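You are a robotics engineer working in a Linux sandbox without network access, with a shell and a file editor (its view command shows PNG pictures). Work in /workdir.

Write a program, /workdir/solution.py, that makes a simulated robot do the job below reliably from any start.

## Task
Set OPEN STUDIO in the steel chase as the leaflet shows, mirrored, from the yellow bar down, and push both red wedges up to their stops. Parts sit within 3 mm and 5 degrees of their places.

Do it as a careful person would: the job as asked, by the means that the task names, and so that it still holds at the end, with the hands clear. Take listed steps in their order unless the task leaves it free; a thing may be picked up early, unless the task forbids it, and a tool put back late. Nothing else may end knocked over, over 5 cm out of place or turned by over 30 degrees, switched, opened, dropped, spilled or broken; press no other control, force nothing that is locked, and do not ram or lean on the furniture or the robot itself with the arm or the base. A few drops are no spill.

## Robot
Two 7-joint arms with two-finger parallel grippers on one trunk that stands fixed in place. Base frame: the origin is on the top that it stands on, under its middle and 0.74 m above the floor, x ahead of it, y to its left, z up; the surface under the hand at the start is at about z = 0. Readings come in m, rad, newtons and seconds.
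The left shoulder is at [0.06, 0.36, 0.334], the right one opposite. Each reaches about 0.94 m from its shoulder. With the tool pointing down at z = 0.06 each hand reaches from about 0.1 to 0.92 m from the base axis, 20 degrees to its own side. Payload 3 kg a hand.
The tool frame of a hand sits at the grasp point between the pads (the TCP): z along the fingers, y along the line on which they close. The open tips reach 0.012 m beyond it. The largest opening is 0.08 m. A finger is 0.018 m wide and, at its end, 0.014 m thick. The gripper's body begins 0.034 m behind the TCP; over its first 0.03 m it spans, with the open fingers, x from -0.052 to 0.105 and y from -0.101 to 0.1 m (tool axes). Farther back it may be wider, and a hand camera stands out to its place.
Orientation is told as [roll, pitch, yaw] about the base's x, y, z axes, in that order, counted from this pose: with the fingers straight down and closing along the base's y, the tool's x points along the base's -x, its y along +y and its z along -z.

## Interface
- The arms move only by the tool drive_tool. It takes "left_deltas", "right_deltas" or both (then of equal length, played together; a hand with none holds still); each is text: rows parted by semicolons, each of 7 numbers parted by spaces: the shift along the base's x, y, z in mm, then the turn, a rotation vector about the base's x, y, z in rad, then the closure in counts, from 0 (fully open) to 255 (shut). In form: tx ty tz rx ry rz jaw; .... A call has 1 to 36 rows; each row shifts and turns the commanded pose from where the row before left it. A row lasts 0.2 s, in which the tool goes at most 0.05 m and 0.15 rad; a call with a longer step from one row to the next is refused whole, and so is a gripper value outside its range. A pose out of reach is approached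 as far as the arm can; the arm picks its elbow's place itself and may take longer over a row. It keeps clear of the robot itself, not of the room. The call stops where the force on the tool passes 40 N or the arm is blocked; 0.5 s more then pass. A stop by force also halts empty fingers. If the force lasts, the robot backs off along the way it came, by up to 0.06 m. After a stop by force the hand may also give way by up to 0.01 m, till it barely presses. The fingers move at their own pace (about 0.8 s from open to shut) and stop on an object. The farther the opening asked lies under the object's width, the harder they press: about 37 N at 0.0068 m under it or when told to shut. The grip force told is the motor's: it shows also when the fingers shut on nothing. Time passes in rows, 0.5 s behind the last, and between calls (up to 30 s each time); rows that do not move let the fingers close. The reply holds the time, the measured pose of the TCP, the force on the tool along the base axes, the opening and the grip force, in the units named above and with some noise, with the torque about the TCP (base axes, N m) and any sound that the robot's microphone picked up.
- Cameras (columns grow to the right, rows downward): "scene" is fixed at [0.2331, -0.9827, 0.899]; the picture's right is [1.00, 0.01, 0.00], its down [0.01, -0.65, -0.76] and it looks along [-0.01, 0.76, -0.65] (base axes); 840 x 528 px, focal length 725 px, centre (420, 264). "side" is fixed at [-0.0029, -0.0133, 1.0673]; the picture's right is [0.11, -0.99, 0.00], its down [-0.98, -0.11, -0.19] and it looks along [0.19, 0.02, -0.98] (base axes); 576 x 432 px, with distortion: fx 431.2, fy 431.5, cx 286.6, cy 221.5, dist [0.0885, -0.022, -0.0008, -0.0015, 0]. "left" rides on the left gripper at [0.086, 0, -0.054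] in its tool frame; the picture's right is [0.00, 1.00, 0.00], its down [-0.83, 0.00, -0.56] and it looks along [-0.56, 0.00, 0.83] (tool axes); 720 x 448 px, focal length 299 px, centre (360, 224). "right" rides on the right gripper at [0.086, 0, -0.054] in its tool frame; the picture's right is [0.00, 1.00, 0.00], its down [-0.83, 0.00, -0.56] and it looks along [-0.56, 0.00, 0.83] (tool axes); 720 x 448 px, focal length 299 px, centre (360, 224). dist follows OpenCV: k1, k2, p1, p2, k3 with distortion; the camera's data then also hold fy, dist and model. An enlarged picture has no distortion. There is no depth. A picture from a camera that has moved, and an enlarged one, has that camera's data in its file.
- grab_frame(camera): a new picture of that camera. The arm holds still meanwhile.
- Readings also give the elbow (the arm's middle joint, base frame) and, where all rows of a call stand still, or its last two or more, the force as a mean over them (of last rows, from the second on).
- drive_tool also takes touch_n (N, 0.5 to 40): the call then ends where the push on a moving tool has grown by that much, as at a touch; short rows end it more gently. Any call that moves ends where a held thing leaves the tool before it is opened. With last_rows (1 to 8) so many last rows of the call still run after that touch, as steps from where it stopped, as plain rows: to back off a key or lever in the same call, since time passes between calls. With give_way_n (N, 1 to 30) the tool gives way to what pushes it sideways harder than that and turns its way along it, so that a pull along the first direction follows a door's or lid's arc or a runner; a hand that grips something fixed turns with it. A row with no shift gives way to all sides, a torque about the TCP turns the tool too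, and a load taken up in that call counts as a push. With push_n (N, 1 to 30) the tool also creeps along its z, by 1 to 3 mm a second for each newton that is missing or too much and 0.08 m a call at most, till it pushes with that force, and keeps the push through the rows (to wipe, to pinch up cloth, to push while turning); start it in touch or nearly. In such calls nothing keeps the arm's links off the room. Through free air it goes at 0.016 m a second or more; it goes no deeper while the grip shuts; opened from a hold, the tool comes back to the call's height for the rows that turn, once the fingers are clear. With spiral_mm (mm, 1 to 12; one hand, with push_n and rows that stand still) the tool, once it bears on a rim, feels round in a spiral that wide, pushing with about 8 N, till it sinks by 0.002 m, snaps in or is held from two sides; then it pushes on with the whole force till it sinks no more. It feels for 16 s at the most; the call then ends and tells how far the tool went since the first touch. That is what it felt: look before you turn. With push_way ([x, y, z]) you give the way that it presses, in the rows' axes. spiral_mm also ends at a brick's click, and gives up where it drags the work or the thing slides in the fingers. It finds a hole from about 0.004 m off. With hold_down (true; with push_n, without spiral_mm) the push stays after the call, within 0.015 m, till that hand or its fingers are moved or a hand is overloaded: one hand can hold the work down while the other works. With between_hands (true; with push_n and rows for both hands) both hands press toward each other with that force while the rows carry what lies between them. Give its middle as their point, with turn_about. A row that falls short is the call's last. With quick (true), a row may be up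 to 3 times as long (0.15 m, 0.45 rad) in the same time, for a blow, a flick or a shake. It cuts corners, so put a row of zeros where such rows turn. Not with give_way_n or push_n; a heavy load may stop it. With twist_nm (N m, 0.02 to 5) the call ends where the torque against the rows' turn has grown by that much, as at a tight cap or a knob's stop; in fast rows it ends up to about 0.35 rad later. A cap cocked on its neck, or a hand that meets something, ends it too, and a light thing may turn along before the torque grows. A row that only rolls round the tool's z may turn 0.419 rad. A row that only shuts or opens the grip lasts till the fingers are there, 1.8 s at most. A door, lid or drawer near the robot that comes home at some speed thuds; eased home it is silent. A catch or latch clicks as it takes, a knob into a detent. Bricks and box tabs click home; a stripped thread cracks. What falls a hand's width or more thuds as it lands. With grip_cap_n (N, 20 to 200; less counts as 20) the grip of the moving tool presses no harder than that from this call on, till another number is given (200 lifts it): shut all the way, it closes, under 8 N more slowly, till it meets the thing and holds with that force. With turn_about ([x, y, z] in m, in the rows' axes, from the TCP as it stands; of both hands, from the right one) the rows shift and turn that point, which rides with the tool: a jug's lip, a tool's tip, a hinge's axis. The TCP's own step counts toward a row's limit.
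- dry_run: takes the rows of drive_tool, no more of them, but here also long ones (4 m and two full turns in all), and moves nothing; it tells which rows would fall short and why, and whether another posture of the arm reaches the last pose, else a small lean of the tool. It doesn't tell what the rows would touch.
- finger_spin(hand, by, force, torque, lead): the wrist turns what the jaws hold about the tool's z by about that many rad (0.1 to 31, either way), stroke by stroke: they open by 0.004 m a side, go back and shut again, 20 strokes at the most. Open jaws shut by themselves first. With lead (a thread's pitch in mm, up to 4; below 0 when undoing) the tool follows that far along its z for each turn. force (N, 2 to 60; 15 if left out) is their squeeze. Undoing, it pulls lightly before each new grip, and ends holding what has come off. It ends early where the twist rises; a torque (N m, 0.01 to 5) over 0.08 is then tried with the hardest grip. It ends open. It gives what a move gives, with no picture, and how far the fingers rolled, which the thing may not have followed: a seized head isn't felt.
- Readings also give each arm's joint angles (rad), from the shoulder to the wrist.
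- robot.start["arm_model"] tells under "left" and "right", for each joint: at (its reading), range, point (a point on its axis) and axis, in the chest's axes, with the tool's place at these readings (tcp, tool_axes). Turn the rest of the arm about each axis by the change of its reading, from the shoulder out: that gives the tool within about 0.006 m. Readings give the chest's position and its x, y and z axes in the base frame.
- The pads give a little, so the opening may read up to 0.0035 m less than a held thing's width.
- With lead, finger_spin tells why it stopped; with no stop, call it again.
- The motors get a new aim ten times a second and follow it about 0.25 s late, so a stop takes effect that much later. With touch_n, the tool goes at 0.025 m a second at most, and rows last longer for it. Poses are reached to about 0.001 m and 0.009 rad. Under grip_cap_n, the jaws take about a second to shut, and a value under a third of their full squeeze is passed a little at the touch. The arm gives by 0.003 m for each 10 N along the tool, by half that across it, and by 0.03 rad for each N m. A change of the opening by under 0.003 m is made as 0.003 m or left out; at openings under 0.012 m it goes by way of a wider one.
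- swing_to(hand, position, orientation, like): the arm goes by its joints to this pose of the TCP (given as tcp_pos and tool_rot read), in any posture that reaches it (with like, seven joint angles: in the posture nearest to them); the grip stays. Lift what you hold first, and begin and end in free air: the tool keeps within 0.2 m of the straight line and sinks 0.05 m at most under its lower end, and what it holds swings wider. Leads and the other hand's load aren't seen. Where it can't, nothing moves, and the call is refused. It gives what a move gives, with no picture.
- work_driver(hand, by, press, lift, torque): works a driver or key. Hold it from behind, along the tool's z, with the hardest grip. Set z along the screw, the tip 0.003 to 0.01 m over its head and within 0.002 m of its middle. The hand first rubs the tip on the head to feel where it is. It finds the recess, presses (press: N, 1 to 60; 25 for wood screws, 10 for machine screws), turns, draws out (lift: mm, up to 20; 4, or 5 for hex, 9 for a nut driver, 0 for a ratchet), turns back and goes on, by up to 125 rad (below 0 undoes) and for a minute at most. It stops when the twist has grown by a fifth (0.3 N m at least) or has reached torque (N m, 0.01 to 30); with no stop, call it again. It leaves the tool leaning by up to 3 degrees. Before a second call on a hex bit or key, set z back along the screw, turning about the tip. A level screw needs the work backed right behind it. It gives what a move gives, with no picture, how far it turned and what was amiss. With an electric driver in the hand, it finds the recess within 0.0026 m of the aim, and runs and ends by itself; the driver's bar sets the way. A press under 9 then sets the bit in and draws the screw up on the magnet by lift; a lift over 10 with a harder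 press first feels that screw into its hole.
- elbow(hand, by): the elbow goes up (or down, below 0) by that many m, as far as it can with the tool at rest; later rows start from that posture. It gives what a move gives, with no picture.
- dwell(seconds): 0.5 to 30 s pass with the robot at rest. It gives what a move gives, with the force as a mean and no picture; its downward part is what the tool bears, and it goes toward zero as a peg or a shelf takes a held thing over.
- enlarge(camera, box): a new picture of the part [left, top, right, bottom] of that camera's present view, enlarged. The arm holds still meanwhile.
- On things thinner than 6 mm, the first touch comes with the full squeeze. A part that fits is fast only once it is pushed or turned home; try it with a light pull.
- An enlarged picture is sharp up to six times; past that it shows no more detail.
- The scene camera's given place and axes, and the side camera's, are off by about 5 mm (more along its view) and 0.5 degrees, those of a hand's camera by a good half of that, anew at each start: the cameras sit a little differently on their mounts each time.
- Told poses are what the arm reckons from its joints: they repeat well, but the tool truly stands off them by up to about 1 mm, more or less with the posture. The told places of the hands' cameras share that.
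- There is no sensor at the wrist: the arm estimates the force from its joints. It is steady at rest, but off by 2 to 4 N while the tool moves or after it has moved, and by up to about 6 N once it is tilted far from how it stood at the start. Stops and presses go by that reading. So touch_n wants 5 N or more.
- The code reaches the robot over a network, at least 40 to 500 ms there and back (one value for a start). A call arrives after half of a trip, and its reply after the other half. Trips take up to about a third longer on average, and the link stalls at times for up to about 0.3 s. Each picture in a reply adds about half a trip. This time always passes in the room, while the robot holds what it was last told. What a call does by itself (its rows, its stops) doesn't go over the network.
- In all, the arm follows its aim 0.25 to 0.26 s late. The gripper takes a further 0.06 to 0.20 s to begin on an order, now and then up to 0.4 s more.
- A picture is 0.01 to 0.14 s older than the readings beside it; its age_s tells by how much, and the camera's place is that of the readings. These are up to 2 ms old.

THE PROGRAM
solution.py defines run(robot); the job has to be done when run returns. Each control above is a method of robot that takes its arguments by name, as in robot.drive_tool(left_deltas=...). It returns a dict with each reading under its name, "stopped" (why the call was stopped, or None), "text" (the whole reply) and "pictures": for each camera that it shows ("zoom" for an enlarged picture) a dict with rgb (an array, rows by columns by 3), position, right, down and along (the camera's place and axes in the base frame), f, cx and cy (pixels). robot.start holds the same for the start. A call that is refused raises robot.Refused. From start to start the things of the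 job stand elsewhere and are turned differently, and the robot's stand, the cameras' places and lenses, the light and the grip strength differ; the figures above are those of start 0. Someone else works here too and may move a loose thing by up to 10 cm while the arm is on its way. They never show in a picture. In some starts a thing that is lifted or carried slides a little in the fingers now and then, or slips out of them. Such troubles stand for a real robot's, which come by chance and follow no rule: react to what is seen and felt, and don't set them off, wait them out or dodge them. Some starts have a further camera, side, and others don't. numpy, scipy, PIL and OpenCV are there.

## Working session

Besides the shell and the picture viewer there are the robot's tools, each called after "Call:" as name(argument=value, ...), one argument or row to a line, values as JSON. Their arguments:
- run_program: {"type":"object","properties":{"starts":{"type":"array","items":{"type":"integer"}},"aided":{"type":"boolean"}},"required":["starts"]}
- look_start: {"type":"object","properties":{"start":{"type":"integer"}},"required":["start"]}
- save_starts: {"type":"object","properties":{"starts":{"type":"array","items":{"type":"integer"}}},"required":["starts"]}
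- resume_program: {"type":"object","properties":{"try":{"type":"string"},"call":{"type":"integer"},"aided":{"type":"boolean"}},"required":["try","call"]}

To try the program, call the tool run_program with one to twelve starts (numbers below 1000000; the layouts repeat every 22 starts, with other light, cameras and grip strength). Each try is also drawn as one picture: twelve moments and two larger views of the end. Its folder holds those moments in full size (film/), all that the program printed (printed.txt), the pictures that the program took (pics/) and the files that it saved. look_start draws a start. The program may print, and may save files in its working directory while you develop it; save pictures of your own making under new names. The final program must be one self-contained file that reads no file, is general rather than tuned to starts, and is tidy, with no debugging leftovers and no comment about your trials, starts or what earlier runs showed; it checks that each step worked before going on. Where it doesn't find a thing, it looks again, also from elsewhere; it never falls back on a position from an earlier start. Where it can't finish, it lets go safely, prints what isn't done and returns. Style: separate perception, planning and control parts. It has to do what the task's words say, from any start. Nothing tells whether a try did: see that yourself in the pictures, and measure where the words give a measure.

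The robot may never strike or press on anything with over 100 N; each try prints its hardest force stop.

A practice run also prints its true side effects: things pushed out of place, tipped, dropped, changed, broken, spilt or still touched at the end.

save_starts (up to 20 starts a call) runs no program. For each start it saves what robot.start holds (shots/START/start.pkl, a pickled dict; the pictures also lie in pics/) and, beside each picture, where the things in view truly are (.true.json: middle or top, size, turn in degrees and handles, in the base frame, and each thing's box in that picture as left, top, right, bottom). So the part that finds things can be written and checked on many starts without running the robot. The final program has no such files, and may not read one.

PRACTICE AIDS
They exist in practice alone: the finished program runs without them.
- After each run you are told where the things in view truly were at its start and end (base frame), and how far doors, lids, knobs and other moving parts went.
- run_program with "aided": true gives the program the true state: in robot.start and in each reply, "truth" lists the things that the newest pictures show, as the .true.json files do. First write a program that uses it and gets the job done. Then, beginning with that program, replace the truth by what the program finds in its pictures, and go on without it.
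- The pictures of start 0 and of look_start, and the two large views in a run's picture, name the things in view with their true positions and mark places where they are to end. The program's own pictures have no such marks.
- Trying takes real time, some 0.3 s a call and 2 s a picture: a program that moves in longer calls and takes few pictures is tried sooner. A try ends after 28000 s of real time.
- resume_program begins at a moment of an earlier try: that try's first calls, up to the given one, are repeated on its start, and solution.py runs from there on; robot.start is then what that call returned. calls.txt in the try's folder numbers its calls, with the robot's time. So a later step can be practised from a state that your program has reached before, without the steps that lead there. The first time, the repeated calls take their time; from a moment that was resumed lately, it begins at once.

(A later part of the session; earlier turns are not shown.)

```bash
cd /workdir && cut -c1-210 runs/015_start13/trace.txt
```

```text
    31 c22  SURVEY wed wed T O H L U D N P O S E I foo spa spa reg [2.7 2.3 -0.6 5.5 3.6 4.0] [-1.3 2.1 8.1 -3.3 -0.9 -2.6]
    31 c22  PICK spacing block [273 -93 20] right set cost 1.6 tilt 0/0 w50 [3.6 0.0 -8.7]
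    60 c24     refit spa e0.94 f1.00 l0.00 lean 0 [-0.3 -1.3 -0.1]
    68 c29     picked 49.3
    70 c31     in hand [-0.7 -0.2 -0.5][0.0 0.1 0.0] 0.91
    80 c37    push spa y [-0.6 -21.4] 0.1
    91 c45       -> [-0.7 -0.3] -0.1 chase [295.7 59.3 15.7]
    91 c45  PICK O [322 253 23] right set cost 0.7 tilt 0/0 w50 [-0.0 0.0 4.9]
    96 c48     refit O e0.85 f0.93 l0.74 lean 0 [0.2 -2.2 -0.2]
   105 c53     picked 49.3
   107 c55     in hand [-0.1 -1.1 -0.8][0.0 -0.5 -0.2] 0.75
   116 c61    push O y [-0.5 -20.4] -0.2
   128 c69       -> [-0.9 -0.0] -0.1 chase [295.5 59.4 15.7]
   128 c69  PICK P [310 329 23] right set cost 0.9 tilt 0/0 w50 [0.0 0.0 4.9]
   132 c72     refit P e0.88 f0.94 l0.86 lean 0 [0.3 -1.8 -0.1]
   141 c77     picked 49.3
   144 c79     in hand [-0.1 -0.2 -0.8][0.2 0.2 -0.1] 0.83
   154 c85    push P y [-0.7 -20.7] -0.0
   163 c90     STOP drive_tool stopped in row 10 (right hand): the force on the tool changed by as much as was asked; the commanded pose now lies on the row's line, as far along as the tool got
   165 c93       -> [-1.8 -0.5] 2.5 chase [295.8 59.1 15.5]
   165 c93    push P y [-1.8 -0.5] 2.5
   174 c100      -> [-2.2 -0.3] 1.4 chase [295.7 59.2 15.7]
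   174 c100   push P x [-2.2 -0.3] 1.4
   183 c107      -> [-0.4 -0.5] 0.0 chase [295.7 59.0 15.6]
   183 c107 PICK E [134 127 12] right set cost 0.8 tilt 0/0 w50 [-3.9 0.0 8.4]
   187 c110    refit E e0.86 f0.71 l0.74 lean 0 [1.6 -1.2 -0.2]
   196 c115    picked 49.3
   198 c117    in hand [-0.6 -0.9 -0.4][-0.1 0.3 0.1] 0.80
   207 c123   push E y [-1.5 -21.3] -0.1
   219 c131      -> [-2.6 -0.1] 0.7 chase [295.9 58.9 15.5]
   219 c131   push E x [-2.6 -0.1] 0.7
   228 c138      -> [-0.8 -0.4] -0.0 chase [295.8 58.5 15.6]
   228 c138 PICK N [459 329 23] right set cost 1.1 tilt 0/0 w50 [0.0 0.0 4.9]
   233 c141    refit N e0.85 f0.74 l0.74 lean 0 [-0.2 -2.0 -0.1]
   242 c146    picked 49.3
   245 c148    in hand [-0.5 -0.4 -0.9][-0.1 -0.1 0.0] 0.76
   250 c150    STOP drive_tool stopped in row 17 (right hand): the force on the tool changed by as much as was asked; the commanded pose now lies on the row's line, as far along as the tool got
   254 c154   push N y [-1.3 -20.8] -0.0
   265 c162      -> [-1.8 -0.1] 0.8 chase [295.9 58.7 15.7]
   265 c162   push N x [-1.8 -0.1] 0.8
   274 c169      -> [-0.8 -0.2] 0.2 chase [295.9 58.2 15.6]
   274 c169 PICK spacing block [475 -145 17] right set cost 1.2 tilt 18/0 w50 [0.0 0.0 11.8]
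   279 c173    refit spa e0.93 f0.61 l0.00 lean 20 [-0.3 -1.2 -0.9]
   287 c178    picked 49.2
   290 c181    in hand [0.0 -0.6 0.0][0.4 -0.3 -0.3] 0.97
   298 c186   push spa y [-0.0 -20.7] -0.5
   310 c194      -> [-0.4 -0.3] -0.0 chase [295.8 58.5 15.4]
   310 c194 PICK reglet [162 -125 18] left set cost 2.0 tilt 8/0 w10 [0.0 0.0 -8.5]
   319 c199    refit reg e0.98 f0.96 l0.00 lean 8 [-0.1 0.4 0.3]
   326 c204    picked 9.2
   329 c206    in hand [-0.0 0.6 0.0][0.1 -0.0 0.2] 0.94
   337 c211   push reg y [-0.3 -20.5] 0.3
   348 c219      -> [0.2 -0.4] -0.1 chase [295.4 61.3 15.6]
   348 c219 PICK S [430 115 23] left set cost 0.7 tilt 0/0 w50 [-0.0 0.0 4.9]
   352 c222    refit S e0.87 f0.61 l0.71 lean 0 [-0.7 -0.3 -0.2]
   360 c227    picked 49.3
   363 c229    in hand [-0.1 0.3 -1.1][0.0 0.1 -0.0] 0.79
   372 c235   push S y [-1.2 -20.7] 0.3
   384 c243      -> [-0.8 0.1] 0.2 chase [295.8 62.2 16.0]
   384 c243 PICK T [222 246 23] right set cost 1.9 tilt 0/0 w50 [0.0 0.0 4.9]
   394 c248    refit T e0.94 f0.98 l0.87 lean 0 [0.1 -1.9 -0.1]
   403 c253    picked 49.3
   406 c256    in hand [0.8 -0.6 -0.3][0.0 0.2 -0.0] 0.92
   412 c258    STOP drive_tool stopped in row 17 (right hand): the force on the tool changed by as much as was asked; the commanded pose now lies on the row's line, as far along as the tool got
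   416 c262   push T y [-1.0 -20.8] -0.1
   429 c270      -> [-1.0 0.1] 0.0 chase [295.6 58.9 15.7]
   429 c270   push T x [-1.0 0.1] 0.0
   438 c277      -> [-0.3 -0.2] 0.1 chase [295.9 58.9 15.7]
   438 c277 PICK U [425 -29 23] right set cost 0.6 tilt 0/0 w50 [0.0 0.0 4.9]
   442 c280    refit U e0.87 f0.92 l0.75 lean 0 [-0.6 -0.9 -0.1]
   450 c285    picked 49.3
   453 c287    in hand [1.2 -0.4 -1.5][0.1 -0.1 -0.0] 0.80
   463 c292 ## Trouble: the right hand stopped 4 mm and 0 degrees short; trying again.
   472 c298 LOOKED lost: [] 
   472 c298   push U y [-0.4 -20.9] -0.4
   490 c307      -> [-1.0 -0.0] 0.1 chase [296.3 58.8 15.6]
   490 c307 PICK D [442 255 23] right set cost 1.0 tilt 0/0 w50 [0.0 0.0 4.9]
   495 c310    refit D e0.87 f0.56 l0.70 lean 0 [-0.2 -2.3 -0.1]
   503 c315    picked 49.3
   506 c317    in hand [0.1 -0.3 0.7][-0.0 1.5 0.1] 0.74
   512 c319    STOP drive_tool stopped in row 17 (right hand): the force on the tool changed by as much as was asked; the commanded pose now lies on the row's line, as far along as the tool got
   517 c323   push D y [-2.2 -20.8] -0.4
   529 c331      -> [-2.2 -0.0] 0.2 chase [296.0 58.5 15.8]
   529 c331   push D x [-2.2 -0.0] 0.2
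   538 c338      -> [-0.8 -0.4] -0.2 chase [295.7 58.5 15.3]
   538 c338 PICK I [135 7 12] right set cost 1.5 tilt 0/0 w12 [0.0 -21.4 8.4]
   543 c341    refit I e0.83 f0.89 l0.76 lean 0 [1.6 -1.4 -0.1]
   551 c346    picked 11.3
   557 c349    in hand [-1.3 0.0 5.9][0.1 13.6 0.0] 0.87
   567 c354 ## Trouble: the right hand stopped 4 mm and 1 degrees short; trying again.
   578 c360 LOOKED lost: [] 
   578 c360   push I y [-1.9 -22.5] 0.8
   596 c370      -> [-2.5 -0.2] 0.6 chase [295.9 58.4 15.5]
   596 c370   push I x [-2.5 -0.2] 0.6
   605 c377      -> [-0.8 -0.4] -0.2 chase [296.0 58.6 15.6]
   605 c377 PICK O [306 418 23] right set cost 2.3 tilt 20/20 w50 [0.9 0.0 8.2]
   611 c381    refit O e0.81 f0.91 l0.73 lean 0 [0.9 -2.1 -0.1]
   619 c386    picked 49.3
   622 c388    in hand [-0.3 -0.6 0.2][-0.1 1.5 -0.1] 0.73
   630 c393   push O y [-1.1 -20.6] 0.6
   642 c401      -> [-0.7 0.0] 0.0 chase [295.9 58.3 15.6]
   642 c401 PICK foot stick [314 -298 19] left set cost 4.0 tilt 0/0 w14 [-7.2 -15.0 8.0]
   650 c405 REFUSED swing_to it found no way there; nothing moved
   650 c405 ## Trouble: a swing of the left arm was refused: it found no way there; nothing moved; trying again.
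   663 c412 LOOKED lost: [] 
   663 c412 PICK foot stick [315 -298 19] left set cost 4.4 tilt 0/0 w14 [-7.2 -15.0 8.0]
   671 c416    refit foo e0.86 f0.68 l0.00 lean 0 [-0.1 1.1 -0.1]
   676 c419    STOP drive_tool stopped in row 9 (left hand): the force on the tool changed by as much as was asked; the commanded pose now lies on the row's line, as far along as the tool got
   678 c420 ## Trouble: the left hand was stopped: stopped in row 9 (left hand): the force on the tool changed by as much as was asked; the commanded pose now lies on the row's line, as far along as the tool go
   690 c427 LOOKED lost: [] 
   690 c427 PICK foot stick [314 -297 18] right lay cost 2.0 tilt 30/30 w27 [-5.9 0.0 12.9]
   695 c429    refit foo e0.97 f0.96 l0.00 lean 1 [-0.0 -0.8 0.6]
   702 c434    picked 26.1
   704 c436    in hand [1.0 0.1 0.1][-0.1 0.4 -0.1] 0.95
   711 c441    refit foo e0.93 f0.92 l0.00 lean 0 [1.2 -0.1 0.0]
   711 c441 PICK foot stick [361 -398 7] right lay cost 1.4 tilt 30/30 w27 [-5.9 0.0 12.9]
   715 c444    refit foo e0.95 f0.93 l0.00 lean 0 [-0.2 -0.1 0.0]
   723 c449    picked 26.1
   724 c451    in hand [0.7 0.8 -0.0][-0.1 0.2 0.0] 0.96
   729 c453    STOP drive_tool stopped in row 16 (right hand): the force on the tool changed by as much as was asked; the commanded pose now lies on the row's line, as far along as the tool got
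   732 c456    refit foo e0.96 f0.87 l0.00 lean 0 [0.4 -0.2 0.0]
   732 c456 PICK foot stick [360 -419 7] right set cost 4.2 tilt 0/0 w14 [-7.2 -15.0 10.6]
   736 c459    refit foo e0.93 f0.47 l0.00 lean 0 [0.0 -0.7 0.0]
   746 c464    picked 13.6
   746 c464 ## Trouble: there is no clear way for the right hand; trying again.
   747 c466    in hand [1.1 -0.3 -0.5][0.2 -0.1 0.2] 0.95
   755 c471    refit foo e0.88 f0.52 l0.00 lean 0 [0.6 1.1 0.1]
   765 c476 LOOKED lost: [] 
   765 c476 PICK foot stick [381 -398 7] right lay cost 2.3 tilt 30/30 w27 [-5.9 0.0 12.9]
   773 c480    refit foo e0.95 f0.94 l0.00 lean 0 [0.1 0.7 -0.0]
   781 c485    picked 26.1
   783 c487    in hand [0.5 -0.1 -0.0][-0.1 0.3 0.1] 0.99
   790 c492    refit foo e0.91 f0.87 l0.00 lean 0 [0.3 0.4 0.0]
   790 c492 PICK foot stick [381 -399 7] right set cost 3.5 tilt 0/0 w14 [-7.2 -15.0 10.6]
   794 c495    refit foo e0.95 f0.94 l0.00 lean 0 [-0.3 0.9 0.0]
   802 c500    picked 13.6
   807 c502    in hand [0.9 -0.2 -0.4][0.1 -0.2 -0.0] 0.85
   816 c508   push foo x [-1.2 -0.6] 0.1
   821 c512    STOP drive_tool stopped in row 8 (right hand): the force on the tool changed by as much as was asked; the commanded pose now lies on the row's line, as far along as the tool got
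   823 c513 ## Trouble: the right hand was stopped: stopped in row 8 (right hand): the force on the tool changed by as much as was asked; the commanded pose now lies on the row's line, as far along as the tool 
   832 c518 LOOKED lost: [] 
   832 c518   push foo x [-1.2 -0.6] -0.0
   844 c526      -> [-1.2 -0.1] -0.0 chase [294.7 59.8 15.4]
   844 c526 PICK wedge [403 -217 23] right set cost 3.0 tilt 10/10 w36 [0.0 -9.4 17.2]
   850 c529    refit wed e0.97 f1.00 l0.00 lean 0 [-0.1 -1.7 -0.1]
   859 c534    picked 35.1
   862 c536    in hand [-1.1 -0.1 -0.5][0.1 -0.3 -0.1] 0.91
   870 c541   push wed x [-21.8 1.2] -0.4
   883 c549      -> [0.1 0.1] 0.0 chase [296.0 59.2 15.8]
   883 c549 PICK wedge [283 -215 23] left set cost 3.8 tilt 0/0 w36 [0.0 -2.3 17.2]
   892 c553    refit wed e0.98 f0.99 l0.00 lean 0 [0.5 0.0 -0.1]
   901 c558    picked 34.8
   904 c560    in hand [-0.8 0.4 -0.3][0.1 0.3 0.1] 0.80
   912 c565   push wed x [-22.8 0.7] 0.3
   928 c574      -> [-2.7 -0.2] 0.0 chase [297.4 59.8 15.5]
   928 c574   push wed x [-2.7 -0.2] 0.0
   939 c581      -> [-1.2 0.0] -0.0 chase [295.9 58.1 15.5]
   947 c586 LOOKED lost: [] sp[-0.6 0.1]-0.1 O[-0.7 -0.0]-0.3 P[-0.5 -0.1]-0.1 E[-0.6 -0.1]-0.2 N[-1.1 -0.1]0.2 sp[-1.2 -0.1]-0.3 re[-1.1 0.5]-0.1 S[-0.4 -0.3]0.1 T[-0.6 -0.3]0.0 U[-0.7 -0.4]-0.1 D[-0.8 -0.4]0.
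   950 c587 ## OPEN STUDIO is set and both wedges are at their stops.
   950 c587 END sp[-0.6 0.1]-0.1 O[-0.7 -0.0]-0.3 P[-0.5 -0.1]-0.1 E[-0.6 -0.1]-0.2 N[-1.1 -0.1]0.2 sp[-1.2 -0.1]-0.3 re[-1.1 0.5]-0.1 S[-0.4 -0.3]0.1 T[-0.6 -0.3]0.0 U[-0.7 -0.4]-0.1 D[-0.8 -0.4]0.1 I[-0.9 -0.
```

```bash
cd /workdir && cut -c1-150 runs/015_start0/trace.txt | head -40; echo; grep -n -v "refit\|picked\|  ->" runs/015_start2/trace.txt | cut -c1-130 | head -120
```

```text
    40 c22  SURVEY wed wed P? E L N H U P O D O S I foo spa spa reg [-1.3 -0.9 -7.9 6.2 -6.3 -8.3] [-0.7 0.4 3.4 1.4 -0.7 -1.6]
    40 c22  inspect P [156 269 13] [1.0 -0.1 0.0]
    76 c27     refit T e0.85 f0.99 l0.42 lean 0 [-1.1 0.3 0.3]
    76 c27     -> T [155 269 13] [-1.0 0.1 -0.0] True
    76 c27  PICK spacing block [398 -68 20] left set cost 1.1 tilt 0/0 w50 [-3.6 0.0 -8.7]
    83 c30     refit spa e0.95 f0.99 l0.00 lean 0 [0.3 -0.0 -0.2]
    94 c35     picked 49.3
    95 c37     in hand [-1.1 0.0 -0.2][0.1 0.5 -0.1] 0.75
   107 c43    push spa y [-1.0 -19.0] -0.7
   122 c51       -> [-1.3 0.1] 0.1 chase [296.9 61.0 16.0]
   122 c51    push spa x [-1.3 0.1] 0.1
   134 c58       -> [0.5 -0.1] 0.4 chase [296.6 60.9 16.3]
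   134 c58  PICK O [438 163 25] left set cost 0.5 tilt 0/0 w50 [-0.0 0.0 4.9]
   139 c61     refit O None [0.0 0.0 0.0]
   139 c61  ## Trouble: the O isn't where it was; trying again.
   148 c66  LOOKED lost: [] 
   148 c66  inspect O [484 689 18] [0.1 0.9 -0.3]
   170 c73     refit O e0.52 f0.44 l0.14 lean 37 [-17.3 58.6 13.4]
   170 c73     -> O [467 747 32] [0.0 0.9 -0.4] True
   170 c73  inspect O [598 -569 21] [-1.0 -0.0 0.0]
   170 c73  ## Trouble: there is no clear way for the left hand; trying again.
   170 c73  inspect O [598 -569 21] [-1.0 -0.0 0.0]
   170 c73  ## Trouble: there is no clear way for the left hand; trying again.
   170 c73  inspect O [598 -569 21] [-1.0 -0.0 0.0]
   170 c73  ## Trouble: there is no clear way for the left hand; trying again.
   170 c73  inspect O [598 -569 21] [-1.0 -0.0 0.0]
   170 c73  ## Trouble: there is no clear way for the left hand; trying again.
   170 c73  inspect O [598 -569 21] [-1.0 -0.0 0.0]
   170 c73  ## Trouble: there is no clear way for the left hand; trying again.
   170 c73  inspect O [598 -569 21] [-1.0 -0.0 0.0]
   170 c73  ## Trouble: there is no clear way for the left hand; trying again.
   170 c73  inspect O [598 -569 21] [-1.0 -0.0 0.0]
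   170 c73  ## Trouble: there is no clear way for the left hand; trying again.
   170 c73  inspect O [598 -569 21] [-1.0 -0.0 0.0]
   170 c73  ## Trouble: there is no clear way for the left hand; trying again.
   170 c73  inspect O [598 -569 21] [-1.0 -0.0 0.0]
   170 c73  ## Trouble: there is no clear way for the left hand; trying again.
   170 c73  inspect O [598 -569 21] [-1.0 -0.0 0.0]
   170 c73  ## Trouble: there is no clear way for the left hand; trying again.
   170 c73  inspect O [598 -569 21] [-1.0 -0.0 0.0]

1:    31 c22  SURVEY wed wed S E P T H O U L N O D I foo spa spa reg [1.3 -0.6 -2.5 -5.6 -7.2 7.2] [3.0 -0.8 -2.0 -5.3 -5.3 4.1]
2:    31 c22  PICK spacing block [456 -5 21] right set cost 1.2 tilt 0/0 w50 [-3.6 0.0 8.8]
5:    71 c31     in hand [-0.4 0.3 -0.1][-0.1 -0.3 0.1] 0.74
6:    80 c37    push spa y [-0.7 -22.0] -0.0
8:    92 c45    push spa y [-1.1 -1.4] -0.1
10:   101 c52  PICK O [335 370 24] right set cost 1.0 tilt 0/0 w50 [-0.0 0.0 4.9]
13:   121 c65     in hand [0.1 1.1 -0.6][0.1 -0.3 0.1] 0.72
14:   130 c71    push O y [-0.8 -20.9] -0.0
15:   138 c76     STOP drive_tool stopped in row 5 (right hand): the force on the tool changed by as much as was asked; the comman
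17:   141 c79    push O y [-1.4 -10.6] -0.1
19:   150 c86  PICK P [407 414 24] left set cost 2.1 tilt 0/0 w50 [-4.1 0.0 4.9]
22:   167 c96     in hand [0.0 0.2 -0.6][0.3 0.4 -0.2] 0.77
23:   177 c102   push P y [0.6 -20.6] -0.0
25:   195 c111   push P x [-2.3 -0.5] 2.0
27:   204 c118 PICK E [130 149 12] right set cost 1.0 tilt 0/0 w50 [-3.9 0.0 8.4]
30:   221 c128    in hand [-0.0 0.4 -0.7][0.1 0.6 0.0] 0.75
31:   231 c134   push E y [-0.9 -21.6] 0.0
33:   242 c142   push E x [-1.4 -0.3] 0.7
35:   251 c149 PICK N [491 411 12] left set cost 2.2 tilt 0/0 w50 [-0.0 0.0 8.4]
38:   271 c161    in hand [-0.7 0.5 -0.6][0.2 0.2 -0.1] 0.73
39:   280 c167   push N y [0.4 -20.8] 0.6
41:   297 c176   push N x [-1.8 -0.1] 1.2
43:   307 c183 PICK spacing block [295 32 21] right set cost 1.2 tilt 0/0 w50 [0.0 0.0 -8.7]
46:   322 c193    in hand [-0.3 0.4 0.0][-0.1 -0.0 0.1] 0.85
47:   330 c198   push spa y [-0.3 -21.5] -0.0
49:   341 c206   push spa y [-0.3 -2.2] 0.4
51:   350 c213 PICK reglet [159 -112 16] left set cost 2.7 tilt 12/0 w10 [0.0 0.0 11.4]
54:   375 c227    in hand [0.4 1.1 0.1][0.3 -0.7 0.0] 0.95
55:   380 c229    STOP drive_tool stopped in row 17 (left hand): the force on the tool changed by as much as was asked; the comman
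56:   383 c232   push reg y [0.0 -21.1] 0.1
58:   400 c241 PICK S [484 79 17] right set cost 2.2 tilt 19/10 w50 [13.6 0.0 8.3]
61:   419 c251    in hand [-1.0 0.3 -0.4][0.4 -0.1 -0.2] 0.78
62:   429 c257   push S y [-0.4 -21.7] 0.7
64:   443 c265   push S x [-1.1 -0.1] 0.0
66:   452 c272 PICK T [196 292 24] right set cost 2.0 tilt 10/10 w50 [-4.7 0.0 8.3]
69:   470 c283    in hand [-0.5 -0.1 -0.4][-0.0 0.5 -0.0] 0.79
70:   480 c289   push T y [-0.4 -21.0] 0.4
72:   492 c297 PICK U [478 176 12] right set cost 1.9 tilt 0/0 w50 [-0.0 0.0 4.9]
75:   516 c307    in hand [0.1 0.6 -1.7][0.3 0.0 -0.1] 0.79
76:   522 c309    STOP drive_tool stopped in row 17 (right hand): the force on the tool changed by as much as was asked; the comma
77:   526 c313   push U y [-0.7 -21.0] -0.0
79:   537 c321 PICK D [443 345 24] right set cost 1.9 tilt 10/10 w50 [-0.5 0.0 8.3]
82:   558 c331    in hand [-0.7 0.7 -0.4][0.1 0.2 0.0] 0.82
83:   567 c337   push D y [-0.6 -20.9] 0.2
85:   579 c345   push D x [-1.4 0.5] 0.3
87:   590 c352 PICK I [159 532 12] left lay cost 2.6 tilt 50/50 w12 [0.0 -2.1 10.8]
90:   609 c364    in hand [2.0 0.4 0.8][0.2 10.7 0.0] 0.80
91:   614 c366    STOP drive_tool stopped in row 16 (left hand): the force on the tool changed by as much as was asked; the comman
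92:   616 c367 ## Trouble: the left hand was stopped: stopped in row 16 (left hand): the force on the tool changed by as much as w
93:   618 c369    in hand [0.1 0.2 -0.1][0.0 0.1 0.1] 0.87
94:   622 c371    STOP drive_tool stopped in row 16 (left hand): the force on the tool changed by as much as was asked; the comman
95:   624 c372 ## Trouble: the left hand was stopped: stopped in row 16 (left hand): the force on the tool changed by as much as w
96:   626 c374    in hand [-1.5 -0.8 -0.4][-0.1 -11.8 -0.3] 0.75
98:   641 c384 LOOKED lost: [] 
99:   641 c384 PICK I [401 639 11] left set cost 3.9 tilt 10/10 w12 [0.0 -21.9 8.3]
102:   654 c393 REFUSED swing_to it found no way there; nothing moved
103:   654 c393 ## Trouble: a swing of the left arm was refused: it found no way there; nothing moved; trying again.
104:   656 c395    in hand [0.7 -1.1 0.2][-0.4 -0.1 0.0] 0.84
106:   671 c405 LOOKED lost: [] 
107:   671 c405 PICK I [402 301 24] right set cost 2.3 tilt 0/0 w50 [7.1 0.0 4.9]
109:   682 c410    REPLAN 80.1
110:   682 c410 inspect I [400 299 24] [0.0 -0.0 1.0]
113:   694 c417 PICK I [401 299 22] right set cost 2.4 tilt 0/0 w50 [7.1 0.0 8.4]
116:   714 c428    in hand [2.0 0.6 -2.3][-0.0 -1.4 -0.0] 0.70
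117:   720 c430    STOP drive_tool stopped in row 17 (right hand): the force on the tool changed by as much as was asked; the comm
118:   725 c434   push I y [-2.5 -22.0] -0.2
120:   736 c442   push I y [-2.9 -1.1] -0.4
122:   746 c449   push I x [-3.2 -0.0] -0.4
124:   755 c456 PICK O [317 512 24] left lay cost 1.9 tilt 20/20 w31 [0.0 -0.9 8.2]
127:   772 c467    in hand [0.6 -1.1 -0.3][-0.2 -0.7 -0.1] 0.77
129:   780 c472 PICK O [300 600 12] left set cost 3.4 tilt 10/10 w50 [0.5 0.0 8.3]
132:   792 c481 REFUSED swing_to it found no way there; nothing moved
133:   796 c483 REFUSED swing_to it found no way there; nothing moved
134:   796 c483 ## Trouble: a swing of the left arm was refused: it found no way there; nothing moved; trying again.
135:   798 c485    in hand [-1.7 0.1 -1.0][-0.0 0.3 0.0] 0.80
137:   812 c495 LOOKED lost: [] 
138:   812 c495 PICK O [361 321 24] right set cost 1.8 tilt 0/0 w50 [0.0 0.0 4.9]
141:   834 c507    in hand [0.5 1.0 -0.5][-0.1 -0.4 0.2] 0.80
142:   840 c509    STOP drive_tool stopped in row 17 (right hand): the force on the tool changed by as much as was asked; the comm
143:   843 c512   push O y [-0.5 -21.3] -0.0
145:   854 c520   push O y [-0.5 -1.2] -0.1
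147:   864 c527 PICK foot stick [273 -81 19] right set cost 3.5 tilt 0/0 w14 [-7.2 -15.0 10.6]
150:   879 c537    in hand [0.2 0.2 -0.6][0.2 0.1 0.2] 0.84
151:   889 c543   push foo y [-0.5 -1.6] 0.2
153:   900 c551 PICK wedge [456 -76 24] right set cost 2.2 tilt 1/0 w36 [0.0 -2.3 17.2]
155:   913 c559    STOP drive_tool stopped in row 5 (right hand): the held thing left the tool; the commanded pose is now the meas
156:   913 c559 ## Trouble: the right hand was stopped: stopped in row 5 (right hand): the held thing left the tool; the commanded
157:   920 c564 LOOKED lost: [] 
158:   920 c564   push spa x [-2.3 0.0] 0.3
160:   920 c564   push spa x [-2.3 0.0] 0.3
162:   920 c564 PICK wedge [522 -149 11] right lay cost 2.1 tilt 50/33 w26 [-2.1 -1.0 -9.0]
165:   946 c575    in hand [0.2 0.4 0.0][-0.0 -0.1 0.2] 0.92
167:   954 c580 PICK wedge [383 -82 30] right lay cost 2.6 tilt 50/33 w26 [-1.8 -1.0 9.4]
170:   979 c591    in hand [-6.7 0.1 1.3][0.1 -13.6 0.0] 0.83
171:   985 c593    STOP drive_tool stopped in row 17 (right hand): the force on the tool changed by as much as was asked; the comm
173:   987 c596 PICK wedge [410 -102 23] right set cost 2.4 tilt 0/0 w36 [0.0 -2.3 17.2]
176:  1005 c606    in hand [-1.1 0.4 -0.1][0.1 -0.3 -0.0] 0.93
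177:  1014 c611   push wed x [-22.0 1.1] 0.2
179:  1025 c619 PICK wedge [323 -217 19] right set cost 3.5 tilt 22/0 w36 [0.0 -6.1 17.2]
182:  1042 c628 REFUSED swing_to it found no way there; nothing moved
183:  1042 c629 REFUSED swing_to it found no way there; nothing moved
184:  1042 c630 REFUSED swing_to it found no way there; nothing moved
185:  1046 c632 REFUSED swing_to it found no way there; nothing moved
186:  1046 c632 ## Trouble: a swing of the right arm was refused: it found no way there; nothing moved; trying again.
187:  1046 c633 REFUSED swing_to it found no way there; nothing moved
188:  1046 c634 REFUSED swing_to it found no way there; nothing moved
189:  1046 c635 REFUSED swing_to it found no way there; nothing moved
190:  1046 c636 REFUSED swing_to it found no way there; nothing moved
191:  1046 c636 ## Trouble: a swing of the right arm was refused: it found no way there; nothing moved; trying again.
192:  1046 c637 REFUSED swing_to it found no way there; nothing moved
193:  1046 c638 REFUSED swing_to it found no way there; nothing moved
194:  1046 c639 REFUSED swing_to it found no way there; nothing moved
195:  1046 c640 REFUSED swing_to it found no way there; nothing moved
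196:  1046 c640 ## Trouble: a swing of the right arm was refused: it found no way there; nothing moved; trying again.
197:  1046 c641 REFUSED swing_to it found no way there; nothing moved
198:  1046 c642 REFUSED swing_to it found no way there; nothing moved
199:  1046 c643 REFUSED swing_to it found no way there; nothing moved
200:  1046 c644 REFUSED swing_to it found no way there; nothing moved
201:  1046 c644 ## Trouble: a swing of the right arm was refused: it found no way there; nothing moved; trying again.
202:  1046 c645 REFUSED swing_to it found no way there; nothing moved
```

```bash
cd /workdir && sed 's/stopped in row \([0-9]*\) (\([a-z]*\) hand): the force on the tool changed.*/touch row \1/' runs/015_start5/trace.txt | cut -c1-130 | head -270
```

```text
    33 c22  SURVEY wed wed P S T O L E? D O U H N I foo spa spa reg [1.1 -2.3 -2.8 2.8 -3.6 0.8] [-1.3 2.7 5.1 2.7 -0.5 -0.1]
    33 c22  inspect E [224 158 23] [-0.0 0.0 1.0]
    69 c29     refit E None [0.0 0.0 0.0]
    69 c29     -> E [224 158 23] [-0.0 0.0 1.0] False
    69 c29  PICK spacing block [336 -167 20] left set cost 1.2 tilt 0/0 w50 [3.6 0.0 -8.7]
    74 c32     refit spa e0.93 f0.95 l0.00 lean 0 [0.8 0.7 -0.1]
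    83 c37     picked 49.2
    85 c39     in hand [-1.2 0.1 -0.4][-0.0 -1.3 0.0] 0.89
    95 c45    push spa y [-0.5 -21.1] -0.1
   107 c53       -> [-0.9 -0.3] -0.2 chase [294.5 10.7 15.7]
   107 c53  PICK O [454 337 23] left set cost 0.7 tilt 0/0 w50 [-0.0 0.0 8.4]
   112 c56     refit O e0.83 f0.89 l0.68 lean 0 [0.6 -0.2 -0.1]
   122 c61     picked 49.2
   124 c63     in hand [-0.5 0.1 -0.9][0.1 0.0 0.0] 0.77
   131 c66     STOP drive_tool touch row 4
   134 c69    push O y [-2.4 -21.6] 0.1
   143 c74     STOP drive_tool touch row 8
   146 c77       -> [-2.4 -2.4] -0.1 chase [294.4 10.7 15.5]
   146 c77    push O y [-2.4 -2.4] -0.1
   155 c84       -> [-2.2 -0.5] -0.4 chase [294.3 10.6 15.5]
   155 c84    push O x [-2.2 -0.5] -0.4
   165 c91       -> [0.1 -0.7] 0.1 chase [294.5 10.8 15.6]
   165 c91  PICK P [482 262 18] left set cost 1.2 tilt 16/0 w26 [0.0 -21.4 4.9]
   170 c94     refit P e0.78 f0.92 l0.75 lean 17 [0.2 0.4 -0.1]
   178 c99     picked 25.2
   181 c101    in hand [-0.5 1.0 -0.5][0.1 -0.6 0.4] 0.75
   192 c107   push P y [-0.8 -20.7] -0.0
   206 c115      -> [-1.8 -0.4] 2.8 chase [294.5 10.3 15.2]
   206 c115   push P y [-1.8 -0.4] 2.8
   216 c122      -> [-1.9 -0.3] 2.3 chase [294.6 10.4 15.4]
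   233 c136 SURVEY wed wed S T L D O U H N I foo spa reg spa O P E [1.1 -2.3 -2.8 2.8 -3.6 0.8] [-1.3 2.7 5.1 2.7 -0.5 -0.1]
   233 c136   push P x [-2.4 -0.5] 2.6
   253 c145      -> [-0.5 -0.4] 0.1 chase [294.9 9.5 15.9]
   253 c145 PICK E [307 199 23] right set cost 0.7 tilt 0/0 w50 [-3.9 0.0 4.9]
   257 c148    refit E e0.83 f0.96 l0.81 lean 0 [0.7 0.1 -0.3]
   266 c153    picked 49.2
   268 c155    in hand [-0.5 -0.0 -1.3][-0.1 0.7 0.0] 0.83
   275 c158    STOP drive_tool touch row 4
   278 c161   push E y [-1.4 -21.2] 0.1
   287 c166    STOP drive_tool touch row 4
   289 c169      -> [-1.7 -13.5] 0.8 chase [294.8 9.3 15.8]
   289 c169   push E y [-1.7 -13.5] 0.8
   296 c173    STOP drive_tool touch row 5
   299 c176      -> [-2.1 -5.3] 0.4 chase [294.8 9.3 15.7]
   299 c176   push E y [-2.1 -5.3] 0.4
   309 c183      -> [-2.7 0.1] 0.4 chase [295.1 9.5 15.8]
   309 c183   push E x [-2.7 0.1] 0.4
   318 c190      -> [-0.9 -0.2] -0.1 chase [295.1 9.3 15.7]
   318 c190 PICK N [316 294 23] right set cost 0.7 tilt 0/0 w50 [-0.0 0.0 4.9]
   323 c193    refit N e0.84 f0.80 l0.73 lean 0 [0.6 0.1 -0.5]
   332 c198    picked 49.2
   334 c200    in hand [1.1 1.0 -1.4][0.0 0.1 0.2] 0.74
   340 c202    STOP drive_tool touch row 16
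   344 c206   push N y [-1.4 -20.4] 0.5
   357 c214      -> [-2.5 0.0] 0.7 chase [295.1 8.9 15.8]
   357 c214   push N x [-2.5 0.0] 0.7
   367 c221      -> [-1.0 -0.2] 0.3 chase [294.9 9.1 15.8]
   367 c221 PICK spacing block [438 -86 21] right set cost 1.0 tilt 0/0 w50 [0.0 0.0 8.8]
   371 c224    refit spa e0.97 f1.00 l0.00 lean 0 [0.5 0.3 -1.2]
   380 c229    picked 50.0
   382 c231    in hand [1.1 -0.1 0.6][0.1 0.0 -0.0] 0.92
   389 c233    STOP drive_tool touch row 17
   392 c236   push spa y [-0.2 -21.4] 0.0
   405 c244      -> [-0.3 -0.6] 0.2 chase [295.2 9.2 15.9]
   405 c244 PICK reglet [214 -230 19] left set cost 1.8 tilt 0/0 w10 [0.0 0.0 8.5]
   413 c248    refit reg e0.98 f0.99 l0.00 lean 0 [0.6 -1.1 -0.1]
   422 c253    picked 9.2
   424 c255    in hand [1.0 -0.9 -0.1][-0.2 -0.3 0.1] 0.93
   433 c260   push reg y [0.7 -21.1] -0.4
   444 c268      -> [1.2 1.2] -0.1 chase [294.7 9.9 15.5]
   444 c268 PICK S [471 150 20] left lay cost 1.9 tilt 16/20 w28 [0.0 -22.3 8.2]
   450 c271    refit S e0.81 f0.96 l0.71 lean 21 [0.3 0.4 -0.3]
   459 c276    picked 27.2
   463 c278    in hand [-1.1 -0.1 -0.4][0.1 0.4 -0.0] 0.60
   471 c283    refit S e0.80 f0.90 l0.70 lean 0 [-2.7 1.8 0.0]
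   471 c283 PICK S [298 171 23] left set cost 1.7 tilt 0/0 w50 [0.0 0.0 4.9]
   476 c286    refit S e0.84 f0.88 l0.72 lean 0 [1.2 -2.1 -0.0]
   485 c291    picked 49.6
   488 c293    in hand [1.6 -0.4 -2.6][0.1 -0.2 -0.1] 0.84
   495 c296    STOP drive_tool touch row 3
   498 c299   push S y [-0.5 -21.4] 0.5
   510 c307      -> [0.0 -1.1] 0.1 chase [294.1 11.2 15.5]
   510 c307   push S y [0.0 -1.1] 0.1
   520 c314      -> [0.5 0.0] 0.4 chase [294.6 11.3 15.4]
   520 c314 PICK T [149 192 12] right set cost 3.6 tilt 10/10 w50 [-0.5 0.0 15.2]
   530 c319    refit T e0.94 f0.90 l0.89 lean 0 [0.5 -0.4 -0.5]
   539 c324    picked 49.2
   543 c326    in hand [-1.0 0.2 -0.8][-0.2 0.5 0.2] 0.88
   549 c328    STOP drive_tool touch row 17
   553 c332   push T y [-0.9 -21.6] 0.7
   566 c340      -> [-1.3 0.0] 0.2 chase [294.9 9.9 15.7]
   566 c340   push T x [-1.3 0.0] 0.2
   576 c347      -> [-0.7 -0.5] 0.1 chase [295.1 9.8 15.7]
   576 c347 PICK U [432 25 23] right set cost 0.6 tilt 0/0 w50 [0.0 0.0 4.9]
   580 c350    refit U e0.84 f0.90 l0.79 lean 0 [-0.7 -0.1 -0.5]
   590 c355    picked 49.2
   592 c357    in hand [1.3 0.7 -2.2][0.1 0.1 -0.1] 0.79
   598 c359    STOP drive_tool touch row 17
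   602 c363   push U y [-1.8 -20.9] 0.4
   615 c371      -> [-2.0 -0.5] -0.3 chase [294.7 9.9 15.9]
   615 c371   push U x [-2.0 -0.5] -0.3
   625 c378      -> [-1.0 -1.0] 0.0 chase [294.9 9.5 15.8]
   625 c378 PICK D [409 241 23] right set cost 0.9 tilt 0/0 w50 [0.0 0.0 4.9]
   631 c381    refit D e0.83 f0.80 l0.68 lean 0 [-0.5 -0.3 -0.3]
   640 c386    picked 49.2
   644 c388    in hand [0.3 0.1 -2.0][-0.1 -0.0 0.1] 0.80
   654 c394   push D y [-1.6 -21.2] 0.2
   667 c402      -> [-2.0 0.0] 0.1 chase [295.0 9.1 16.1]
   667 c402   push D x [-2.0 0.0] 0.1
   677 c409      -> [-1.3 -0.3] -0.1 chase [295.1 9.3 16.0]
   677 c409 PICK I [151 -177 12] left set cost 3.3 tilt 0/0 w12 [0.0 -21.4 15.2]
   687 c414    refit I e0.74 f0.36 l0.66 lean 0 [-0.8 0.5 -0.2]
   696 c419    picked 10.8
   700 c421    in hand [0.7 1.3 0.2][0.5 -0.1 -0.4] 0.71
   707 c424    STOP drive_tool touch row 4
   710 c427   push I y [-1.0 -20.8] 0.2
   722 c435      -> [-0.6 0.3] -0.0 chase [295.0 11.1 15.2]
   722 c435 PICK O [378 158 23] left set cost 0.9 tilt 0/0 w50 [0.0 0.0 4.9]
   726 c438    refit O e0.83 f0.94 l0.71 lean 0 [1.0 -0.1 -0.3]
   735 c443    picked 49.2
   737 c445    in hand [0.6 -0.8 -1.8][-0.1 0.2 -0.1] 0.77
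   742 c447    STOP drive_tool touch row 8
   743 c448 ## Trouble: the left hand was stopped: touch row 8
   746 c450    in hand [0.1 0.4 -0.0][0.0 -0.2 0.1] 0.76
   753 c452    STOP drive_tool touch row 17
   756 c455    refit O e0.82 f0.87 l0.68 lean 0 [0.3 -1.0 0.0]
   763 c460 LOOKED lost: [] 
   763 c460 PICK O [279 172 23] right set cost 1.7 tilt 0/0 w50 [-0.0 0.0 4.9]
   774 c465    refit O e0.78 f0.95 l0.74 lean 0 [0.1 -0.7 -0.1]
   783 c470    picked 49.6
   784 c472    in hand [0.5 0.2 -1.0][-0.1 -0.2 -0.0] 0.80
   788 c474    STOP drive_tool touch row 7
   789 c475 ## Trouble: the right hand was stopped: touch row 7
   791 c477    in hand [0.5 -0.0 -0.6][-0.1 -0.0 -0.0] 0.80
   799 c482    refit O e0.77 f0.94 l0.72 lean 0 [-0.5 0.5 0.0]
   807 c487 LOOKED lost: [] 
   807 c487 PICK O [240 152 23] right set cost 1.4 tilt 0/0 w50 [-0.0 0.0 4.9]
   809 c489    refit O e0.78 f0.94 l0.70 lean 0 [0.7 -0.7 -0.1]
   818 c494    picked 49.2
   823 c496    in hand [1.8 -0.3 -1.9][0.0 -0.4 -0.2] 0.78
   828 c498    STOP drive_tool touch row 13
   830 c499 ## Trouble: the right hand was stopped: touch row 13
   832 c501    in hand [0.2 0.2 0.1][-0.0 0.2 -0.0] 0.74
   838 c503    STOP drive_tool touch row 17
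   840 c506    refit O e0.76 f0.87 l0.70 lean 0 [-0.2 -1.1 0.0]
   852 c512 LOOKED lost: [] 
   852 c512 PICK O [239 151 23] left set cost 2.8 tilt 20/20 w50 [0.9 0.0 8.2]
   856 c514    refit O e0.83 f0.87 l0.80 lean 0 [0.3 -1.6 -0.2]
   865 c519    picked 49.2
   866 c521    in hand [0.3 0.1 -0.7][-0.2 0.2 0.2] 0.85
   870 c523    STOP drive_tool touch row 8
   872 c524 ## Trouble: the left hand was stopped: touch row 8
   873 c526    in hand [-0.3 0.1 -0.4][-0.0 -0.1 0.0] 0.84
   879 c528    STOP drive_tool touch row 17
   882 c531    refit O e0.84 f0.86 l0.80 lean 0 [-0.2 -0.0 0.0]
   889 c536    refit I e0.84 f0.38 l0.40 lean 0 [-0.1 3.0 -0.7]
   889 c536 LOOKED lost: [] 
   889 c536   push I x [-1.5 -0.1] 0.7
   902 c544      -> [-1.9 0.9] -0.0 chase [294.1 11.0 15.8]
   902 c544 PICK O [260 151 23] left set cost 2.7 tilt 10/10 w50 [0.5 0.0 8.3]
   908 c547    refit O e0.84 f0.89 l0.77 lean 0 [-0.1 -2.1 -0.1]
   916 c552    picked 49.2
   920 c554    in hand [-0.9 1.5 -1.5][0.1 0.5 0.1] 0.79
   920 c554 ## Trouble: there is no room for the O; trying again.
   925 c556    in hand [1.8 -0.3 0.3][0.2 -0.3 -0.2] 0.78
   933 c561    refit O e0.85 f0.87 l0.73 lean 0 [-0.2 -0.3 0.0]
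   940 c566 LOOKED lost: [] 
   940 c566 PICK O [280 171 23] left set cost 2.9 tilt 10/10 w50 [0.5 0.0 8.3]
   944 c568    refit O e0.86 f0.85 l0.75 lean 0 [0.9 -0.8 -0.1]
   953 c573    picked 49.2
   956 c575    in hand [-1.7 0.9 -1.1][0.0 0.7 0.1] 0.79
   956 c575 ## Trouble: there is no room for the O; trying again.
   960 c577    in hand [2.6 0.2 -0.3][-0.0 -1.4 0.1] 0.79
   968 c582    refit O e0.85 f0.87 l0.76 lean 0 [0.5 -0.5 0.0]
   975 c587 LOOKED lost: [] 
   975 c587 PICK O [280 170 23] left set cost 2.9 tilt 10/10 w50 [0.5 0.0 8.3]
   979 c589    refit O e0.86 f0.88 l0.74 lean 0 [1.0 -0.8 -0.1]
   988 c594    picked 49.2
   991 c596    in hand [-1.3 0.4 -1.9][0.1 0.2 0.1] 0.79
   991 c596 ## Trouble: there is no room for the O; trying again.
   995 c598    in hand [1.8 0.0 0.5][0.0 -0.3 0.0] 0.81
  1001 c600    STOP drive_tool touch row 17
  1004 c603    refit O e0.84 f0.87 l0.75 lean 0 [0.1 -0.4 0.0]
  1011 c608 LOOKED lost: [] 
  1011 c608 PICK O [279 171 23] left set cost 3.0 tilt 10/10 w50 [0.5 0.0 8.3]
  1014 c610    refit O e0.86 f0.88 l0.74 lean 0 [1.1 -0.9 -0.1]
  1023 c615    picked 49.2
  1026 c617    in hand [-1.3 1.1 -2.5][0.2 0.4 -0.1] 0.77
  1026 c617 ## Trouble: there is no room for the O; trying again.
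  1030 c619    in hand [2.4 -0.0 1.2][-0.1 -1.0 0.1] 0.77
  1036 c621    STOP drive_tool touch row 17
  1040 c624    refit O e0.84 f0.87 l0.73 lean 0 [-0.2 -0.6 0.0]
  1047 c629 LOOKED lost: [] 
  1047 c629 PICK O [279 170 23] left set cost 2.9 tilt 10/10 w50 [0.5 0.0 8.3]
  1050 c631    refit O e0.87 f0.86 l0.74 lean 0 [0.9 -0.8 -0.1]
  1059 c636    picked 49.2
  1062 c638    in hand [-1.9 0.8 -1.2][0.0 0.6 0.1] 0.78
  1062 c638 ## Trouble: there is no room for the O; trying again.
  1067 c640    in hand [2.2 -0.3 2.5][0.1 -2.4 -0.1] 0.79
  1073 c642    STOP drive_tool touch row 17
  1075 c645    refit O e0.84 f0.85 l0.76 lean 0 [0.3 -0.3 0.0]
  1082 c650 LOOKED lost: [] 
  1082 c650 PICK O [281 171 23] left set cost 2.9 tilt 10/10 w50 [0.5 0.0 8.3]
  1086 c652    refit O e0.86 f0.88 l0.75 lean 0 [1.1 -0.7 -0.1]
  1095 c657    picked 49.2
  1098 c659    in hand [-1.2 1.2 -2.1][0.1 0.5 0.1] 0.78
  1098 c659 ## Trouble: there is no room for the O; trying again.
  1102 c661    in hand [2.1 -0.1 0.7][0.0 -0.6 -0.0] 0.78
  1108 c663    STOP drive_tool touch row 16
  1111 c666    refit O e0.85 f0.86 l0.74 lean 0 [0.8 -0.6 0.0]
  1118 c671 LOOKED lost: [] 
  1118 c671 PICK O [280 170 23] left set cost 3.0 tilt 10/10 w50 [0.5 0.0 8.3]
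  1122 c673    refit O e0.85 f0.86 l0.73 lean 0 [1.0 -1.0 -0.1]
  1131 c678    picked 49.2
  1134 c680    in hand [-1.8 0.6 -1.1][0.2 0.0 -0.1] 0.83
  1134 c680 ## Trouble: there is no room for the O; trying again.
  1138 c682    in hand [2.2 -0.4 0.2][-0.0 -0.1 0.1] 0.83
  1144 c684    STOP drive_tool touch row 17
  1147 c687    refit O e0.85 f0.87 l0.76 lean 0 [0.0 -0.2 0.0]
  1153 c692 LOOKED lost: [] 
  1153 c692 PICK O [279 170 23] left set cost 2.9 tilt 10/10 w50 [0.5 0.0 8.3]
  1157 c694    refit O e0.87 f0.86 l0.74 lean 0 [0.8 -0.8 -0.1]
  1166 c699    picked 49.2
  1169 c701    in hand [-2.0 1.4 -1.1][-0.0 0.5 0.2] 0.76
  1169 c701 ## Trouble: there is no room for the O; trying again.
  1174 c703    in hand [1.9 -0.2 0.0][-0.0 -0.6 0.1] 0.79
  1180 c705    STOP drive_tool touch row 17
  1182 c708    refit O e0.84 f0.87 l0.75 lean 0 [0.1 -0.3 0.0]
  1189 c713 LOOKED lost: [] 
  1189 c713 PICK O [280 171 23] left set cost 2.9 tilt 10/10 w50 [0.5 0.0 8.3]
  1192 c715    refit O e0.86 f0.88 l0.75 lean 0 [0.8 -1.1 -0.1]
  1201 c720    picked 49.2
  1205 c722    in hand [-1.0 0.8 -2.0][0.1 0.5 0.1] 0.78
  1205 c722 ## Trouble: there is no room for the O; trying again.
  1209 c724    in hand [1.8 -0.2 0.5][-0.0 -0.4 -0.0] 0.82
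  1215 c726    STOP drive_tool touch row 17
  1218 c729    refit O e0.85 f0.86 l0.77 lean 0 [0.3 -0.3 0.0]
  1224 c734 LOOKED lost: [] 
  1224 c734 PICK O [279 171 23] left set cost 2.9 tilt 10/10 w50 [0.5 0.0 8.3]
  1228 c736    refit O e0.87 f0.87 l0.75 lean 0 [1.3 -0.8 -0.1]
  1237 c741    picked 49.2
  1240 c743    in hand [-0.8 0.9 -1.7][0.1 0.3 0.2] 0.81
  1240 c743 ## Trouble: there is no room for the O; trying again.
  1244 c745    in hand [1.5 -0.5 0.4][0.0 -0.6 -0.0] 0.79
  1250 c747    STOP drive_tool touch row 16
  1253 c750    refit O e0.84 f0.88 l0.75 lean 0 [0.3 -0.1 0.0]
  1260 c755 LOOKED lost: [] 
  1260 c755 PICK O [279 171 23] left set cost 2.9 tilt 10/10 w50 [0.5 0.0 8.3]
  1263 c757    refit O e0.84 f0.86 l0.75 lean 0 [0.9 -1.0 -0.1]
  1272 c762    picked 49.2
  1275 c764    in hand [-1.9 1.1 -1.2][0.0 0.6 0.2] 0.75
  1275 c764 ## Trouble: there is no room for the O; trying again.
  1279 c766    in hand [2.2 -0.3 0.2][0.0 -0.9 -0.1] 0.76
  1288 c771    refit O e0.84 f0.85 l0.75 lean 0 [-0.1 -0.3 0.0]
  1295 c776 LOOKED lost: [] 
  1295 c776 PICK O [280 171 23] left set cost 2.9 tilt 10/10 w50 [0.5 0.0 8.3]
  1298 c778    refit O e0.85 f0.86 l0.74 lean 0 [0.8 -1.0 -0.1]
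  1308 c783    picked 49.2
  1311 c785    in hand [-1.9 1.1 -1.0][0.1 0.3 0.2] 0.80
  1311 c785 ## Trouble: there is no room for the O; trying again.
  1314 c786    STOP swing_to stopped (left hand): the held thing left the tool; the commanded pose is now the measured one
  1314 c786 ## Trouble: the left hand was stopped: stopped (left hand): the held thing left the tool; the commanded pose is now th
  1320 c791 LOOKED lost: [] 
  1320 c791 inspect O [496 -632 25] [0.2 -1.0 -0.0]
  1340 c797    refit O None [0.0 0.0 0.0]
  1340 c797    -> O [496 -632 25] [0.2 -1.0 -0.0] False
  1340 c797 inspect O [324 -611 20] [-0.4 -0.8 -0.3]
  1348 c802    refit O None [0.0 0.0 0.0]
  1348 c802    -> O [324 -611 20] [-0.4 -0.8 -0.3] False
  1348 c802 inspect O [390 -609 30] [-0.0 -0.9 -0.3]
```

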